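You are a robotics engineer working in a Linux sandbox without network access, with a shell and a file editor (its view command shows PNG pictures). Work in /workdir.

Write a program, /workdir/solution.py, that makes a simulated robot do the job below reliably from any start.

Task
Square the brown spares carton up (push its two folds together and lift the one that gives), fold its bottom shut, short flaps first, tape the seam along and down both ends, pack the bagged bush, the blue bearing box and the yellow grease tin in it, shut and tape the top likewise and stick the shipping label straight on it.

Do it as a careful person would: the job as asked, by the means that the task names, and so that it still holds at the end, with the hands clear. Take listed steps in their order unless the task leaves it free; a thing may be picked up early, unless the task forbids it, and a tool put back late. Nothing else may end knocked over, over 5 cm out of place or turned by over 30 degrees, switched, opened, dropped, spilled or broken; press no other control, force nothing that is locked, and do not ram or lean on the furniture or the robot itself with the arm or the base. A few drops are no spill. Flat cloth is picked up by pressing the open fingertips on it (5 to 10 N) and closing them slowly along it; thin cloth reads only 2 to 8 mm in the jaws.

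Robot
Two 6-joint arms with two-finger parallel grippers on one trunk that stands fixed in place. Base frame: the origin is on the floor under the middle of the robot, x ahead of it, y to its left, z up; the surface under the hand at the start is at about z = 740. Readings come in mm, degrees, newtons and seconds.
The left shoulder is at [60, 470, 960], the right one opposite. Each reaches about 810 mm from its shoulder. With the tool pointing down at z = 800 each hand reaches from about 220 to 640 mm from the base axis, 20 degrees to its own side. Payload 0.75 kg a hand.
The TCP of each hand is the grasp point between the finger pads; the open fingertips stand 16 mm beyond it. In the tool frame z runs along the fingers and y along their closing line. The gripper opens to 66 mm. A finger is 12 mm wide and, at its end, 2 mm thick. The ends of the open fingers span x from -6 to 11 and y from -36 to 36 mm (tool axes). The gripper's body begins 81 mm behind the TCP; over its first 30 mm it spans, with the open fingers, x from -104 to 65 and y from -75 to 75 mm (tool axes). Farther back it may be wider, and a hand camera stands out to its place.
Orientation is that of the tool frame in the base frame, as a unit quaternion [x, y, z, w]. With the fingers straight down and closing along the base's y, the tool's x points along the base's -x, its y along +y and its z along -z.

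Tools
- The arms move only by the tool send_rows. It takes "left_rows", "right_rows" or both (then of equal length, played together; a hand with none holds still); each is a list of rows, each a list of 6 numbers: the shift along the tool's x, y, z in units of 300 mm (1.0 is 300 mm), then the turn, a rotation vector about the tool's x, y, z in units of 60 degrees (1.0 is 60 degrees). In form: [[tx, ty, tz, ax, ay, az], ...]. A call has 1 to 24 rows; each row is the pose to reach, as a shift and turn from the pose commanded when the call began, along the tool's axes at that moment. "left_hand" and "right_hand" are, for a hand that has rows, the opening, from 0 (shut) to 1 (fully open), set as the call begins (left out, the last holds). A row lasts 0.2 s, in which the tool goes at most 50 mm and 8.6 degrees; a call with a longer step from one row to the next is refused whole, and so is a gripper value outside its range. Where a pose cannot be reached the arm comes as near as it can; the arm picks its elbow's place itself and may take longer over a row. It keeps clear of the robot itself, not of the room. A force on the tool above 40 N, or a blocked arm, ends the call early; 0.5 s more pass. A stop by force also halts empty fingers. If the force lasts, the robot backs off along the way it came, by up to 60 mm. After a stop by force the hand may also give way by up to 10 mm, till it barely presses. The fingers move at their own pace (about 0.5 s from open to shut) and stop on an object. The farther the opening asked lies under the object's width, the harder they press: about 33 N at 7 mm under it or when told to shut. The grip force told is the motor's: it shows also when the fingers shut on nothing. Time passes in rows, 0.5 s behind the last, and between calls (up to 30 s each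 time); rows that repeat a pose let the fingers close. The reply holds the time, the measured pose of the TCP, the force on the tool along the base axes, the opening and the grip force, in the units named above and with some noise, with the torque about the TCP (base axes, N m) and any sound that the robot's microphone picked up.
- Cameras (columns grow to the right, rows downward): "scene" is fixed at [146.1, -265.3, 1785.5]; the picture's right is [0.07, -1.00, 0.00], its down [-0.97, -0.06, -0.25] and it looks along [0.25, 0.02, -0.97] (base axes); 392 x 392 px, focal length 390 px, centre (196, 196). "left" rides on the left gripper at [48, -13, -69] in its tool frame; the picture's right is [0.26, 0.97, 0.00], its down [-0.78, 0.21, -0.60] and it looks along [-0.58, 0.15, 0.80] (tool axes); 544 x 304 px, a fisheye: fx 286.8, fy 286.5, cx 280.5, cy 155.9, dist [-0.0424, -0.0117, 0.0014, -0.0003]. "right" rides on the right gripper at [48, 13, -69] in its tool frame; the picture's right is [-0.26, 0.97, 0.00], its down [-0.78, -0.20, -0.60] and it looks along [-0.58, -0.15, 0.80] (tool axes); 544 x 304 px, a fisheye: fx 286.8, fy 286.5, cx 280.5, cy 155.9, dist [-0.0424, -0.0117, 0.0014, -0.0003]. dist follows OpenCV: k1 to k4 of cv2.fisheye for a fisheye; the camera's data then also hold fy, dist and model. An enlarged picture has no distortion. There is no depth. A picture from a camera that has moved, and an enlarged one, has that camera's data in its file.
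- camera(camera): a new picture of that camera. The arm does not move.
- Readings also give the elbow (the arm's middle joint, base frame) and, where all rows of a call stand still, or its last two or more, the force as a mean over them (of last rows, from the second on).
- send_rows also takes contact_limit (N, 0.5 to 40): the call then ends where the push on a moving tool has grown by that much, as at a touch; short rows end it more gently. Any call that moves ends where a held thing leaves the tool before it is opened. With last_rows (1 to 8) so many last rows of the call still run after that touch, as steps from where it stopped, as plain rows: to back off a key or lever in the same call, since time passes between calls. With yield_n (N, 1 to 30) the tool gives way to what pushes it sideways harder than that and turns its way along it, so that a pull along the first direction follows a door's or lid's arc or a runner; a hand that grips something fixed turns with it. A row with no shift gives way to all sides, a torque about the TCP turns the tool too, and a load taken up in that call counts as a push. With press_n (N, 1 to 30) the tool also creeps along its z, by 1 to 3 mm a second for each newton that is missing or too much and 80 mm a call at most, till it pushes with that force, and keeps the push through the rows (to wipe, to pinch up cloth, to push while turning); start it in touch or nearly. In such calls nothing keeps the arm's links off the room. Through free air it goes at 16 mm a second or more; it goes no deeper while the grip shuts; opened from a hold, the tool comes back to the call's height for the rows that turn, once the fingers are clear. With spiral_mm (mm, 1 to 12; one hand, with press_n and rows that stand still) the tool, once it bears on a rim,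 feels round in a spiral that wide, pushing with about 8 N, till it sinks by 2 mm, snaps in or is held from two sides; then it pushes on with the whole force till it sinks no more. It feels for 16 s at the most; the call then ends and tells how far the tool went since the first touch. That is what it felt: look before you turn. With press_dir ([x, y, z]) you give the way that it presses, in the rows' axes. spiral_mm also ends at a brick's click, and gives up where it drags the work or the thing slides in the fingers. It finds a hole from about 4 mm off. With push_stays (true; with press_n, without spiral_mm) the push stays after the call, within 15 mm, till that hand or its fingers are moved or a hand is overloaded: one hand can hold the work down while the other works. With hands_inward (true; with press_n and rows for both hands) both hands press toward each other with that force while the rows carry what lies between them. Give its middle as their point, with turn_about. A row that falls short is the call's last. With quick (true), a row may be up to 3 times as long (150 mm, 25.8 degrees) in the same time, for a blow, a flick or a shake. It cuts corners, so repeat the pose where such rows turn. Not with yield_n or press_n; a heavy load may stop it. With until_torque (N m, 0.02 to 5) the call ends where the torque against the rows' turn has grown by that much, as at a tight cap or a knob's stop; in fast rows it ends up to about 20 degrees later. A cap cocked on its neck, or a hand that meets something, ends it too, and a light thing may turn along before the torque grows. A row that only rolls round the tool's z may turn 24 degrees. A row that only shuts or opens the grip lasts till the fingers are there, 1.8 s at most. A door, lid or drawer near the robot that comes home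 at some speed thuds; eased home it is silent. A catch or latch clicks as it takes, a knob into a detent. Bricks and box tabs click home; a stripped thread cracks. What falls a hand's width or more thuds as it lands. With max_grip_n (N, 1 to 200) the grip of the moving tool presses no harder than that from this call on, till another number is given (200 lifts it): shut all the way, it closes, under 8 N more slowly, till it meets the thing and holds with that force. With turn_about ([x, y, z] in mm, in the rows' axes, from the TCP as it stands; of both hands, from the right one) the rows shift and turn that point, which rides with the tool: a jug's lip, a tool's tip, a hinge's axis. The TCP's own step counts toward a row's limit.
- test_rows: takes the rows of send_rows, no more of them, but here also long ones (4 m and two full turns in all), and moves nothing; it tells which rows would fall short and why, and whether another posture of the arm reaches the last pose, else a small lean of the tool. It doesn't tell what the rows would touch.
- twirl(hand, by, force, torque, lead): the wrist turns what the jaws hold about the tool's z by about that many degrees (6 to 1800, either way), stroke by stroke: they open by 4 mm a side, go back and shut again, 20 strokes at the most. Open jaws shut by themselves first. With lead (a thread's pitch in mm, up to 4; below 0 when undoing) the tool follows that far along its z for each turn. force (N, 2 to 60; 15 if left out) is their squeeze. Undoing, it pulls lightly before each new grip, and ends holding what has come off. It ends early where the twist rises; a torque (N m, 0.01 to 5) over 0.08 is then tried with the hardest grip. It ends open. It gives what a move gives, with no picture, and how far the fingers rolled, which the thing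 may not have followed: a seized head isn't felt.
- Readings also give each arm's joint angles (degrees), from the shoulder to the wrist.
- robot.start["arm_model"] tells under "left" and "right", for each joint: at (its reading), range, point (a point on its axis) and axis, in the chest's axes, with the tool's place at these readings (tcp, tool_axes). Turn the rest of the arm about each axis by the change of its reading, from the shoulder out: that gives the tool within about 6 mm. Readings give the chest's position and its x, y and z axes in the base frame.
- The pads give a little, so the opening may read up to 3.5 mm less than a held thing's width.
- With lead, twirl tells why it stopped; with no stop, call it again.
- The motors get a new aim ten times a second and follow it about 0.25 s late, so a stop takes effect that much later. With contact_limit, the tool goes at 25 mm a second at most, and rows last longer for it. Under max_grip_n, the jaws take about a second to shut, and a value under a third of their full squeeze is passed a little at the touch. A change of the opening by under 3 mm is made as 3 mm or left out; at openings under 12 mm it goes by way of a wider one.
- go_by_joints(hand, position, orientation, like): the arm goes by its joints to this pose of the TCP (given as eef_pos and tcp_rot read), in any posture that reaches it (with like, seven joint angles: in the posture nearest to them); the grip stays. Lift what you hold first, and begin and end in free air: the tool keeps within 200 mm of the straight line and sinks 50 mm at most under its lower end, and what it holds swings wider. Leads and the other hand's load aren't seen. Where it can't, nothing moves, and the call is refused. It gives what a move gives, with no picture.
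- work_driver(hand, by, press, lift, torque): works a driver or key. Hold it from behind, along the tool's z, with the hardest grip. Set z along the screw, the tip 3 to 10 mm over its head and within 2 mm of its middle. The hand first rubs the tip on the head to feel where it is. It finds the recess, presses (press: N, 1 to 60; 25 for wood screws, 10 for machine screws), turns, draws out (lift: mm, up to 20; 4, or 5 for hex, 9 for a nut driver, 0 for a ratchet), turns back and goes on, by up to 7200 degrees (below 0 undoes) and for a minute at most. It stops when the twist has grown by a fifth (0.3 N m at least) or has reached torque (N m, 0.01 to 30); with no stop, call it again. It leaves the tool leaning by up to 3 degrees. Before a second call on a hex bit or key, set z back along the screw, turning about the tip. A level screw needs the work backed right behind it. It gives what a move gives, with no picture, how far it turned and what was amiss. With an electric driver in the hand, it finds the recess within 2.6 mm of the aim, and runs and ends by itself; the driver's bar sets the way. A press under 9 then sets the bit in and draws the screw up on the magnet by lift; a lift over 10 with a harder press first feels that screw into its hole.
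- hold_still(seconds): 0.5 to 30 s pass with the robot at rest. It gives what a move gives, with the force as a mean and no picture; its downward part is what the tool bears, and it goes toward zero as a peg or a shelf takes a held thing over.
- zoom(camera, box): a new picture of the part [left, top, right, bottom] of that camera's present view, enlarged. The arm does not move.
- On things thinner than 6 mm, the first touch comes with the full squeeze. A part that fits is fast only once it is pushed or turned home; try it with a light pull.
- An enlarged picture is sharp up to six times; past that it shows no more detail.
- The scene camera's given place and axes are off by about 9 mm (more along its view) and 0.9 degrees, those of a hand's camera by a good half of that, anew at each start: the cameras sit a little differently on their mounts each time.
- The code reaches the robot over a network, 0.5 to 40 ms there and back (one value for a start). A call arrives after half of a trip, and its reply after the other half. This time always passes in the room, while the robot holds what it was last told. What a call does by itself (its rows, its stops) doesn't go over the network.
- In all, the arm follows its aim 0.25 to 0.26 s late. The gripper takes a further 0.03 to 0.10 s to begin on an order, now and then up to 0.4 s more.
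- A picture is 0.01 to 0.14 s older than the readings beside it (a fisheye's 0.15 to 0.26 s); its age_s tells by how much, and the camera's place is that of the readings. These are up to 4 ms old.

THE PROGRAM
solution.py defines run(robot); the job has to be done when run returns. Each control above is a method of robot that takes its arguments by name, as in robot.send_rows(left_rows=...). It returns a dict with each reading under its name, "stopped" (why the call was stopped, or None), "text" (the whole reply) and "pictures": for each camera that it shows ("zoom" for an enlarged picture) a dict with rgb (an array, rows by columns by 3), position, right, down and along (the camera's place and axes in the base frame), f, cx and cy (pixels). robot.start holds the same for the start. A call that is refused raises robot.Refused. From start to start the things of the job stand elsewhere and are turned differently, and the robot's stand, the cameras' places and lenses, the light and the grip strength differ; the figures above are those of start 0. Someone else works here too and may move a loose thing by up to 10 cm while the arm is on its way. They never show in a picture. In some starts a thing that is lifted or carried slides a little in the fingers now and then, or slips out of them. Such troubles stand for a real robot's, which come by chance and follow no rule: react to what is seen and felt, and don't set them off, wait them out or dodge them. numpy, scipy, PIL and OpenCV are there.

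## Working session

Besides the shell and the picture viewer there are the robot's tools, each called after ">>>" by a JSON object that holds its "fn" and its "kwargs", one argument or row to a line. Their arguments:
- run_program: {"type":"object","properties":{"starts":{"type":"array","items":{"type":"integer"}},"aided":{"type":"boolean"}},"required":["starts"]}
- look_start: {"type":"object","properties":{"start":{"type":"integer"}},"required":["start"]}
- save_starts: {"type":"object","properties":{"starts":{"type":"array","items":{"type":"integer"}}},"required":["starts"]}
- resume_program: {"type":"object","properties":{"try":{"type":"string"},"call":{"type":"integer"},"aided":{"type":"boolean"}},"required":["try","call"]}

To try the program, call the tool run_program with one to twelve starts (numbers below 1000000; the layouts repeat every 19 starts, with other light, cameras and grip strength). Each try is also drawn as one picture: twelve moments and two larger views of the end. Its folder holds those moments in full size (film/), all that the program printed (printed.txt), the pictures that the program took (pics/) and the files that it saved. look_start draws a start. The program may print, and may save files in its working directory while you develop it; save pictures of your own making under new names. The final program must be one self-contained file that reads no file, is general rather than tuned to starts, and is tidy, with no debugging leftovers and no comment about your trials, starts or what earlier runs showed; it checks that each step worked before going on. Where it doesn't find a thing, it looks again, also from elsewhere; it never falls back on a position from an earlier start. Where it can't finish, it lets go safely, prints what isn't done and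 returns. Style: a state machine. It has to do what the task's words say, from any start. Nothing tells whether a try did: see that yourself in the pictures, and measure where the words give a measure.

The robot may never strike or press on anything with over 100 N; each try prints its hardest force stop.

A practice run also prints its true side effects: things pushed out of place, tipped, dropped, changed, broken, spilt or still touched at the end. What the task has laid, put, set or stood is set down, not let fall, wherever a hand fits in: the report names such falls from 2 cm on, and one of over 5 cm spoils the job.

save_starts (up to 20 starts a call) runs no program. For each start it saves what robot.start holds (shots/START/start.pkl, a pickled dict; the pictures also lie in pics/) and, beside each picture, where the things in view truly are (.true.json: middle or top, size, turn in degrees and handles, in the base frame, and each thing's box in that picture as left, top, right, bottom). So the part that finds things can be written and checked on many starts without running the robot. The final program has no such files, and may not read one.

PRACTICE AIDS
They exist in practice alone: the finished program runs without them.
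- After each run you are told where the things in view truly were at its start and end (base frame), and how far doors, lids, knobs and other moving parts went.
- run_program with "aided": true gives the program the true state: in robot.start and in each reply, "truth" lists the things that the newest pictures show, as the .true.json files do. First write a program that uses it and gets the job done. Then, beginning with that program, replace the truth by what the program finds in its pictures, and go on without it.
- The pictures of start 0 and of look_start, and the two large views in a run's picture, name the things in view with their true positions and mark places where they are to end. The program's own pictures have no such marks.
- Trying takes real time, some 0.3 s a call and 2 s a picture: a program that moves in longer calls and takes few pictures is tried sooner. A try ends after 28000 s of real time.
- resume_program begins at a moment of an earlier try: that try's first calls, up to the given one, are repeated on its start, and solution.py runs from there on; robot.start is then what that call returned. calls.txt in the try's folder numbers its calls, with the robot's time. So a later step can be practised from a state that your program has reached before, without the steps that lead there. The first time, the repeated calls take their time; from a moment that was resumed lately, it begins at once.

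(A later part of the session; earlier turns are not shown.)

```bash
cd /workdir; cat dev/p9_job.py
```

```text
# ---------------------------------------------------------------- the job

LOOKOUTS = [V(x, y, TABLE) for x, y in ((350, 170), (380, -620), (520, 120), (330, -60), (500, -380), (300, -780), (300, 300))]
FROM_ABOVE = [V(0, 0, -1), V(0.4, 0, -1), V(0.3, 0.5, -1), V(0.3, -0.5, -1)]
STEPS = ['square the carton', 'shut and tape its bottom', *(f'pack the {name}' for name in ITEMS), 'shut and tape its top', 'stick the label on']
TRIES, VISITS = 4, 16  # the most troubles in a state, and the most times that it is entered


class Job:
    """The state machine: each state looks, acts, checks and returns the next state."""

    def __init__(self, robot):
        self.rig = Rig(robot)
        self.calibrated = False
        self.done, self.troubles, self.troubled = set(), Counter(), False
        self.table = self.label = self.gun = None
        self.leaflet, self.feeder, self.items = [], [], {}
        self.place, self.angle, self.plan = None, FLAT, None  # the lying carton, and where it is to be squared
        self.stance, self.work = None, None  # the standing carton, and where it should stand
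        self.top, self.folds = 2 * OPEN_END - FLAP + CARD, np.zeros(4)  # its upper end: height when shut, flaps' angles
        self.gun_home = None  # where the gun lay before it was first touched
        self.stroke = None  # while the gun is in the hand: where it was taken, its transit and its first lean
        self.held = None  # hand, name and way back of a thing to pack
        self.label_hold = None
        self.strips = 0

    # ------------------------------------------------------------ what stands where

    @property
    def upper_end(self):
        return 'bottom' if self.top > 150 else 'top'

    def blocks(self, *without):
        """The obstacles on the table besides the carton."""
        things = {name: [item_block(name, pose)] for name, pose in self.items.items()}
        things.update(leaflet=self.leaflet, feeder=self.feeder, gun=[] if self.gun is None else gun_blocks(self.gun))
        return [part for name, parts in things.items() if name not in without for part in parts]

    def carton(self):
        if self.stance is not None:
            return [carton_block(self.stance, self.top + (FLAP if min(self.folds) < 80 else 0))]
        return [] if self.place is None else [tube_block(self.place, self.angle)]

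    def park(self, hands=HANDS):
        for hand in hands:
            travel(self.rig, hand, parked(self.rig.arm[hand]), self.blocks() + self.carton())

    def views(self, near, size, hands):
        """Pictures of a place and then of the whole table, from ever more standpoints."""
        if near is not None:
            yield self.rig.look(near, size)
        yield self.rig.see('scene')
        for point in [near] * (near is not None) + LOOKOUTS:
            hand = min(hands, key=lambda hand: norm(point - SHOULDER[hand]))
            with suppress(Trouble):
                yield look_from(self.rig, hand, point, FROM_ABOVE, 380, self.blocks() + self.carton())

    def seek(self, what, find, near=None, size=400, hands=HANDS):
        """What find() makes out in the first picture that shows it."""
        for view in self.views(near, size, hands):
            found = find(view)
            if found is not None:
                return found
        raise Trouble(f'the {what} is not to be seen')

    def locate_flat(self):
        self.park()
        self.place = self.seek('flat carton', flat_carton)
        self.place = self.seek('flat carton', flat_carton, lying(*self.place, FLAT)[:3, 3], 620)

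    def locate_tube(self, angles):
        self.park()
        found = self.seek('carton', lambda view: find_tube(view, self.place, angles), lying(*self.place, 60)[:3, 3], 620)
        self.place, self.angle = found[:3], found[3]
        say('TUBE', found); tr(self.rig)  # DEV

    def locate_carton(self):
        self.park()
        self.stance = self.seek('carton', lambda view: find_stance(view, self.stance, self.top, self.folds),
                                self.stance[:3, 3] + Z * self.top * 0.7, 520)
        check_stance(self)  # DEV

    def locate_item(self, name):
        near = self.items[name][:3, 3] if name in self.items else None
        self.items[name] = self.seek(name, lambda view: find_item(view, name, self.table), near)
        check_item(self, name)  # DEV

    def locate_label(self):
        rough = self.seek('label', lambda view: find_label(view, level(500, 0, TABLE + FEEDER_HEIGHT), 600, 900))
        self.label = self.seek('label', lambda view: find_label(view, rough, 240, 240), rough[:3, 3], 260)
        self.feeder = [block(self.label @ shift(26, 0, -FEEDER_HEIGHT / 2), 118, 120, FEEDER_HEIGHT)]

    def locate_gun(self):
        """Find the gun, and look at it again from close above."""
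        def find(view):
            return find_gun(view, self.table)

        if self.gun is None:
            self.gun = self.seek('tape gun', find, hands=['right'])
        found = find(look_from(self.rig, 'right', apply(self.gun, V(-30, -10, 0)), FROM_ABOVE, 330, self.blocks() + self.carton()))
        if found is None:
            self.gun = None
            raise Trouble('the tape gun is not where it was')
        self.gun = found
        check_gun(self)  # DEV

    def free_spots(self, name, sweep):
        """Places on the table for a thing that both hands reach, clear of the sweep and of all else; the best first."""
        blocks, spots = [TRUNK, *self.blocks(name), *self.carton()], []
        for spot in grid(level(380, 100), 320, 400, 16).reshape(-1, 3):
            room = min(gap(np.r_[spot + 20 * Z, 36][None], blocks), norm((sweep - spot)[:, :2], axis=1).min() - 30)
            if room > 15 and inside(self.table, spot) > 36 and norm(spot - self.items[name][:3, 3]) > 25:
                spots.append((norm(spot[:2] - V(320, 40)) + 4 * max(0, 45 - room), *spot[:2]))
        return [level(x, y, TABLE, 15) for _, x, y in sorted(spots)]

    def plan_packing(self, name, source):
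        stance = self.work if self.stance is None else self.stance
        berth = stance @ BERTHS[name]
        plan = plan_carry(self.rig.arm['right'], name, source, berth, self.blocks(name) + open_carton(stance, 2 * SHUT_END + FLAP - CARD))
        return plan and (berth, plan)

    def carry(self, hand, name, target, plan):
        """Take a thing from its place to the target, if a close look shows it where it is expected."""
        rig, source, ((pick, above), (put, over)) = self.rig, self.items[name], plan
        blocks = self.blocks() + self.carton()
        travel(rig, hand, above, blocks)
        rig.grip({hand: 66}, 2)
        if not in_carton(source):
            seen = find_item(rig.see(hand), name, self.table, source)
            expect(seen is not None, f'the {name} is not where it was')
            self.items[name] = seen = level(*seen[:2, 3], TABLE, heading(source) + (name == BOX) * wrap(heading(seen) - heading(source), 90))
            check_item(self, name)  # DEV
            expect(norm(seen[:2, 3] - source[:2, 3]) < 25, f'the {name} has been moved')
            source = seen
        way = item_way(hand, name, source, pick, True)
        self.held = hand, name, way
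        grasp_item(rig, hand, name, way)
        travel(rig, hand, over, self.blocks(name) + self.carton())
        release_item(rig, hand, name, item_way(hand, name, target, put, False))
        self.held, self.items[name] = None, target

    def set_aside(self, name, sweep):
        """Move a thing to a free spot; if there is one, to one from which the right hand can pack it."""
        source, spots = self.items[name], self.free_spots(name, sweep)
        for spot in itertools.chain((spot for spot in spots[:60:3] if self.plan_packing(name, spot)), spots[:90:9]):
            for hand in sorted(HANDS, key=lambda hand: norm(source[:3, 3] - SHOULDER[hand])):
                plan = plan_carry(self.rig.arm[hand], name, source, spot, self.blocks(name) + self.carton())
                if plan:
                    say('ASIDE', name, hand, source[:2, 3], spot[:2, 3])  # DEV
                    return self.carry(hand, name, spot, plan)
        raise Trouble(f'the {name} cannot be moved')

    def plan_taping(self, gun, stance):
        return plan_gun(self.rig.arm['right'], gun, stance, self.top, self.blocks('gun', *ITEMS))

    def move_gun(self, goal):
        say('NUDGE', self.gun[:2, 3], round(heading(self.gun)), '->', goal[:2, 3], round(heading(goal)))  # DEV
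        self.gun_home = self.gun if self.gun_home is None else self.gun_home
        shift_gun(self.rig, self.gun, goal, self.blocks('gun') + self.carton())
        self.gun = goal

    def set_gun_handy(self, stance, sweep):
        places = handy_gun_places(self.gun, self.table, self.blocks('gun') + self.carton(), sweep)
        goal = next((T for T in places[:6] if self.plan_taping(T, stance)), None)
        expect(goal is not None, 'there is no way to lead the tape gun over the carton')
        self.move_gun(goal)

    # ------------------------------------------------------------ states: getting ready

    def survey(self):
        self.park()
        views = [self.rig.see(camera) for camera in ('scene', *HANDS)]
        self.table = find_table(views)
        self.locate_label()
        self.leaflet = leaflet_blocks(find_leaflet(views[0], self.label))
        self.locate_flat()
        if not self.calibrated:
            return self.calibrate
        self.gun = find_gun(views[2], self.table)
        self.locate_gun()
        for name in ITEMS:
            self.locate_item(name)
        return self.make_room

    def calibrate(self):
        calibrate(self.rig, self.place, self.blocks())
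        self.calibrated = True
        return self.survey

    def make_room(self):
        """Move the gun, the things to pack and the flat carton until there is room to open the carton."""
        self.locate_flat()
        self.work = plan_stance(self.rig, self.table, self.blocks(*ITEMS))
        loose = [(50, gun_blocks(self.gun))] + [(12, [item_block(*item)]) for item in self.items.items()]
        goal, _ = self.plan = plan_squaring(self.rig, self.place, self.table, self.blocks('gun', *ITEMS), loose)
        sweep = np.vstack([squaring_sweep(*self.plan), drag_sweep(self.place, goal), np.pad(work_room(self.work), ((0, 0), (0, 1)))])
        if gap(squaring_sweep(*self.plan), gun_blocks(self.gun)) < ELBOW_ROOM or not self.plan_taping(self.gun, self.work):
            self.locate_gun()
            self.set_gun_handy(self.work, sweep)
            return self.make_room
        for name, pose in self.items.items():
            if gap(sweep, [item_block(name, pose)]) < ELBOW_ROOM:
                self.locate_item(name)
                self.set_aside(name, sweep[sweep[:, 2] < TABLE + 70, :3])
                return self.make_room
        if np.array_equal(goal, self.place):
            return self.square
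        drag_flat(self.rig, self.place, goal, self.blocks())
        before = self.place
        self.locate_flat()
        expect(norm(self.place - goal) < norm(before - goal) - 2, 'the flat carton does not follow the hand')
        return self.make_room

    # ------------------------------------------------------------ states: the carton

    def square(self):
        if self.angle == FLAT and self.troubles['square'] == 0:
            slide = self.plan[1]
        else:
            self.locate_tube((FLAT, 45, 85))
            if self.angle < 15:
                self.angle = FLAT
            slide = next((s for s in (0, 45, 90, 135) if gap(squaring_sweep(self.place, s), self.blocks()) > 6), 0)
        if self.angle < 72:
            self.place, self.angle = square_carton(self.rig, self.place, self.angle, slide, self.blocks()), 85
            self.locate_tube((85, 50))
        expect(72 < self.angle < 108, 'the carton springs back from square')
        self.done.add('square the carton')
        return self.stand_up

    def stand_up(self):
        """Stand the carton on its top flaps."""
        if self.troubles['stand_up']:
            self.locate_tube((85,))
        middle = lying(*self.place, self.angle)[:3, 3]
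        turn_carton(self.rig, level(*middle[:2], TABLE, self.place[2]), self.work, *STANDING_UP, self.blocks())
        self.stance = self.work
        return self.fold_shorts

    def fold_shorts(self):
        if self.astray():
            return self.fold_shorts
        fold_short_flaps(self.rig, self.stance, self.top, self.blocks())
        self.folds = V(42, 0, 42, 0)
        return self.crease_shorts

    def crease_shorts(self):
        for flap, side in ((0, 1), (2, -1)):
            if self.folds[flap] < 90:
                if self.astray():
                    return self.crease_shorts
                crease_short_flap(self.rig, self.stance, self.top, side, self.blocks())
                self.folds[flap] = 95
        return self.ready_gun

    def astray(self):
        """Look at the carton, and set it back on its place if it has wandered; tells whether it had. After a trouble, less will do."""
        self.locate_carton()
        off, (far, askew), self.troubled = local(self.work, self.stance), (15, 5) if self.troubled else (45, 15), False
        if norm(off[:2]) < far and abs(off[5] - 3) < askew:
            return False
        below, above = OPEN_END if self.upper_end == 'bottom' else SHUT_END, OPEN_END if min(self.folds) < 80 else SHUT_END
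        say('ASTRAY', off)  # DEV
        turn_carton(self.rig, self.stance, self.work, (BACK, below, above), 0, (0, 20), self.blocks())
        self.stance = self.work
        return True

    def ready_gun(self):
        """Before the left hand is tied up, see that carton and gun lie so that the right hand can tape."""
        if self.astray():
            return self.ready_gun
        self.locate_gun()
        if self.plan_taping(self.gun, self.stance):
            return self.fold_longs
        self.set_gun_handy(self.stance, work_room(self.stance))
        return self.ready_gun

    def fold_longs(self):
        self.locate_carton()
        fold_long_flaps(self.rig, self.stance, self.top, self.blocks())
        self.folds[:] = 90
        return self.take_gun

    # ------------------------------------------------------------ states: the tape

    def take_gun(self):
        """The left hand holds the flaps down meanwhile."""
        rig = self.rig
        self.locate_gun()
        plan = self.plan_taping(self.gun, self.stance)
        expect(plan, 'the tape gun does not lie handy')
        lean, via, above = plan
        travel(rig, 'right', above, self.blocks() + self.carton())
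        self.gun_home = self.gun if self.gun_home is None else self.gun_home
        way = gun_transit(self.gun, stroke_way(self.stance, self.top, lean)[0], *via)
        grasp_gun(rig, self.gun)
        self.stroke, self.gun = (self.gun, way, lean), None
        rig.move({'right': way}, step=25, swing=5.5, push={'right': gun_push(way[-1] @ inv(GRIP), GRIP)})
        return self.tape

    def tape(self):
        rig = self.rig
        rig.stay(['right'], 1)
        seen = gun_in_hand(rig.see('right'), rig.pose('right'), GRIP)
        expect(seen is not None and HANDLE[0] < rig.width('right') < HANDLE[1], 'the tape gun has slipped in the jaws')
        say('   gun in hand: roller', apply(GRIP @ inv(seen), ROLLER) - ROLLER); inhand(rig, seen)  # DEV
        self.strips += 1
        Stroke(rig, self.stance, self.top, seen).run(self.stroke[2])
        return self.return_gun

    def return_gun(self):
        rig, (place, way, _) = self.rig, self.stroke
        rig.move({'right': way[::-1]}, step=25, swing=5.5, push={'right': gun_push(place, GRIP)})
        release_gun(rig, place)
        self.gun, self.stroke = place, None
        self.let_go('left')
        return self.check_tape

    def restore_gun(self):
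        """See that the gun lies where it lay at first."""
        self.locate_gun()
        off = local(self.gun_home, self.gun)
        if norm(off[:2]) < 25 and abs(off[5]) < 12:
            return self.take_label
        self.move_gun(self.gun_home)
        return self.restore_gun

    def check_tape(self):
        self.locate_carton()
        view = self.rig.look(self.stance[:3, 3] + Z * self.top, 330)
        keep(view, 'seam%d' % self.rig.robot.n)  # DEV
        shares = [taped(view, self.stance @ shift(z=self.top) @ turn(z=90), 2 * END - 12)]
        for hand, side in SIDE.items():
            wall = self.stance @ facing((0, side * END, self.top - 25), side * Y, X)
            directions = [self.stance[:3, :3] @ V(x, -side, -0.7) for x in (0, 0.35, -0.35, 0.7)]
            view = look_from(self.rig, hand, wall[:3, 3], directions, 230, self.blocks() + self.carton())
            keep(view, 'wall%d' % self.rig.robot.n)  # DEV
            shares.append(taped(view, wall, 40))
        say('TAPE', V(*shares) * 100)  # DEV
        if shares[0] < 0.5:
            expect(self.strips < 3, 'the tape does not hold')
            return self.ready_gun
        self.done.add(f'shut and tape its {self.upper_end}')
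        self.strips = 0
        return self.turn_over if self.upper_end == 'bottom' else self.restore_gun

    def turn_over(self):
        if self.astray():
            return self.turn_over
        turn_carton(self.rig, self.stance, self.work, *TURNING_OVER, self.blocks())
        self.stance, self.top, self.folds = self.work, 2 * SHUT_END, np.zeros(4)
        return self.pack

    # ------------------------------------------------------------ states: the contents

    def pack(self):
        """Pack the next thing, or first bring it within the right hand's reach."""
        left = [name for name in ITEMS if f'pack the {name}' not in self.done]
        if not left:
            return self.fold_shorts
        if self.astray():
            return self.pack
        name = left[0]
        self.locate_item(name)
        plan = self.plan_packing(name, self.items[name])
        if not plan:
            self.set_aside(name, work_room(self.stance))
            return self.pack
        self.carry('right', name, *plan)
        self.park(); pic(self.rig, 'packed%d' % self.rig.robot.n, plan[0][:3, 3], 300); check_item(self, name)  # DEV
        self.done.add(f'pack the {name}')
        return self.pack

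    # ------------------------------------------------------------ states: the label

    def label_spot(self, across):
        return self.stance @ shift(across, 0, self.top) @ turn(z=-90)

    def take_label(self):
        rig, arm = self.rig, self.rig.arm['left']
        if self.astray():
            return self.take_label
        self.locate_label()
        blocks = self.blocks('feeder') + self.carton()

        def make(flip, aside, pitch, across):
            return peeling_way(self.label, flip, aside, pitch) + laying_way(self.label_spot(across), flip, aside)[:2]

        options = itertools.product((1, -1), (0, -12, -24, -36), (25, 37, 49), (42, -42))
        (flip, aside, pitch, across), q = choose(arm, make, options, blocks, 28, lambda flip, aside, pitch, across: pitch - 25 - 2 * aside)
        way, self.label_hold = make(flip, aside, pitch, across), (flip, aside, across)
        travel(rig, 'left', q, blocks + self.feeder)
        rig.move({'left': way[1]}, step=20, grip={'left': 28})
        rig.settle(['left'])
        rig.move({'left': way[2]}, step=8)
        rig.grip({'left': 0}, 5)
        rig.move({'left': way[3]}, step=6)
        rig.move({'left': way[4]}, step=10)
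        rig.move({'left': way[5:7]}, step=25)
        return self.stick_label

    def stick_label(self):
        rig, (*hold, across) = self.rig, self.label_hold
        spot = self.label_spot(across)
        rig.settle(['left'])
        pic(rig, 'label', spot[:3, 3] + 80 * Z, 300); keep(rig.see('left'), 'label_l'); check_label(self, spot)  # DEV
        way = laying_way(spot, *hold)

        def make(*dabbing):
            return [dab_at(spot, x, z, *dabbing) for x, z in ((130, 90), (40, 30), (40, 0), (-50, 0))]

        dabbing, q = choose(rig.arm['right'], make, itertools.product((15, 30), (1, -1)), self.blocks(), 50)
        travel(rig, 'right', q, self.blocks() + self.carton())
        rig.grip({'right': 50}, 2)
        rig.move({'left': way[1:4]}, step=7)
        for x in (40, 15):
            dab(rig, spot, x, *dabbing)
        rig.move({'left': way[4]}, step=2, grip={'left': 14})
        rig.move({'left': way[5]}, step=5)
        rig.move({'left': way[6]}, step=20)
        self.label_hold = None
        for x in (-8, -30, -50):
            dab(rig, spot, x, *dabbing)
        rig.move({'right': shift(z=20) @ rig.aim('right')}, step=8, push={'right': NO_PUSH})
        withdraw(rig, 'right')
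        return self.check_label

    def check_label(self):
        self.locate_carton()
        lid = self.stance @ shift(z=self.top)
        label = self.seek('label', lambda view: find_label(view, lid @ turn(z=90), 280, 210), lid[:3, 3], 330)
        off = local(lid, label)
        say('LABEL', off); pic(self.rig, 'end', lid[:3, 3], 330); check_label(self, lid)  # DEV
        expect(abs(wrap(off[5], 90)) < 6, 'the label is askew')
        self.park()
        self.done.add('stick the label on')
        return None

    # ------------------------------------------------------------ troubles

    def let_go(self, hand):
        """Take a hand off whatever it presses or holds."""
        rig, arm = self.rig, self.rig.arm[hand]
        if arm.push.any():
            with suppress(Trouble):
                rig.move({hand: shift(z=-20 * np.sign(arm.push[2])) @ arm.aim}, step=10, push={hand: NO_PUSH})
        if rig.reading[hand + '_grasp_force'] > 5:
            with suppress(Trouble):
                rig.grip({hand: rig.width(hand) + 12})
        arm.load = NO_LOAD
        if arm.pose[2, 3] < TABLE + 300:
            withdraw(rig, hand)

    def put_down(self):
        """Lay what a hand still carries back where it was taken."""
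        rig = self.rig
        if self.stroke and rig.width('right') > 10:
            place, way, _ = self.stroke
            nearest = int(np.argmin([norm(local(rig.aim('right'), T)) for T in way]))
            rig.move({'right': [shift(z=40) @ rig.aim('right')] + way[nearest::-1]}, step=15, swing=5, push={'right': gun_push(place, GRIP)})
            release_gun(rig, place)
        if self.held and rig.width(self.held[0]) > 25 and len(rig.arm[self.held[0]].load):
            hand, name, way = self.held
            withdraw(rig, hand, 100)
            travel(rig, hand, choose(rig.arm[hand], lambda: way, [()], [])[1], self.blocks(name) + self.carton())
            release_item(rig, hand, name, way)

    def recover(self, state, trouble):
        """Let go safely after a trouble; returns the state to go on from, or None."""
        print(f'{state.__name__}: {trouble}')
        self.troubles[state.__name__] += 1
        self.troubled = True
        with suppress(Trouble):
            self.put_down()
        self.stroke = self.held = None
        for hand in HANDS[::-1]:
            self.let_go(hand)
            with suppress(Trouble):
                self.park([hand])
        if self.troubles[state.__name__] >= TRIES:
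            return self.take_label if state == self.restore_gun else None
        return {self.fold_longs: self.ready_gun, self.take_gun: self.ready_gun, self.tape: self.check_tape,
                self.return_gun: self.check_tape, self.stick_label: self.check_label}.get(state, state)


def run(robot):
    job = Job(robot)
    state, visits = job.survey, Counter()
    while state and visits[state] < VISITS:
        visits[state] += 1
        try:
            state = state()
        except Trouble as trouble:
            state = job.recover(state, trouble)
    left = [step for step in STEPS if step not in job.done]
    print('Not done: ' + '; '.join(left) if left else 'Done.')
```

View /workdir/runs/065_start14/film.png

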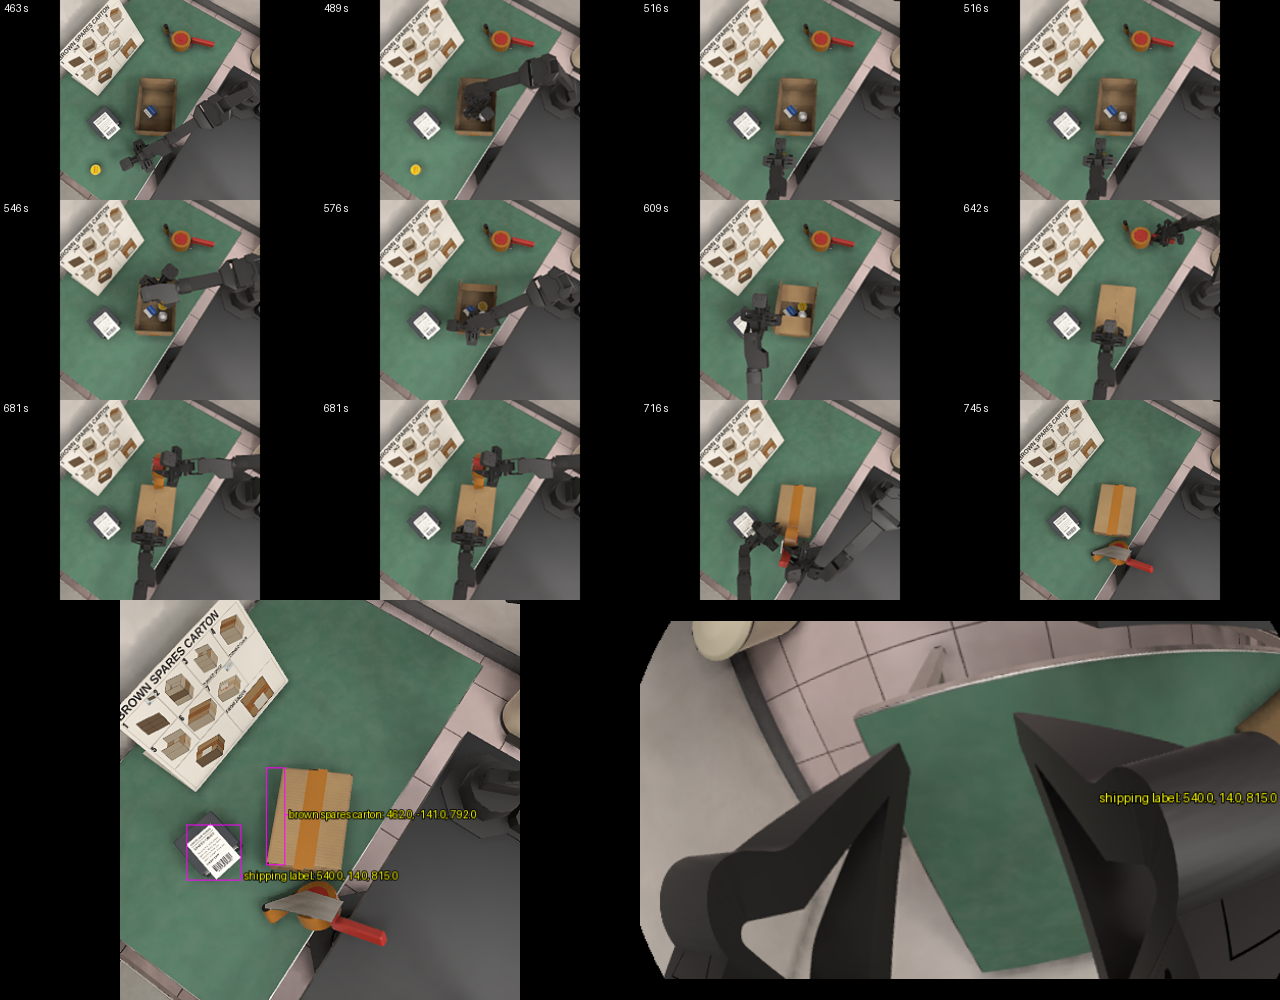

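```bash
cd /workdir; sed -n '410,430p' runs/065_start14/calls.txt | cut -c1-400; ls runs/065_start14/film runs/065_start14/pics | tail -40; cat runs/065_start14/printed.txt | tail
```

```text
410 709.6 s send_rows
411 711.1 s send_rows
412 716.5 s send_rows
413 718.0 s send_rows
414 723.4 s send_rows
415 724.5 s send_rows
416 726.0 s send_rows
417 727.7 s send_rows
418 729.0 s send_rows
419 730.7 s send_rows
420 732.5 s send_rows
421 737.8 s send_rows
422 741.1 s send_rows
423 742.8 s send_rows
424 744.8 s go_by_joints
00_463s.png
01_489s.png
02_516s.png
03_516s.png
04_546s.png
05_576s.png
06_609s.png
07_642s.png
08_681s.png
09_681s.png
10_716s.png
11_745s.png

runs/065_start14/pics:
355_zoom.json
355_zoom.png
356_zoom.json
356_zoom.png
360_right.json
360_right.png
374_zoom.json
374_zoom.png
375_zoom.json
375_zoom.png
385_zoom.json
385_zoom.png
395_zoom.json
395_zoom.png
404_zoom.json
404_zoom.png
407_right.json
407_right.png
409_zoom.json
409_zoom.png
427_right.json
427_right.png
438_right.json
438_right.png
439_zoom.json
439_zoom.png
tape: stopped in row 5 (right hand): the arm was blocked; the commanded pose is now the measured one
Not done: shut and tape its top; stick the label on
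```

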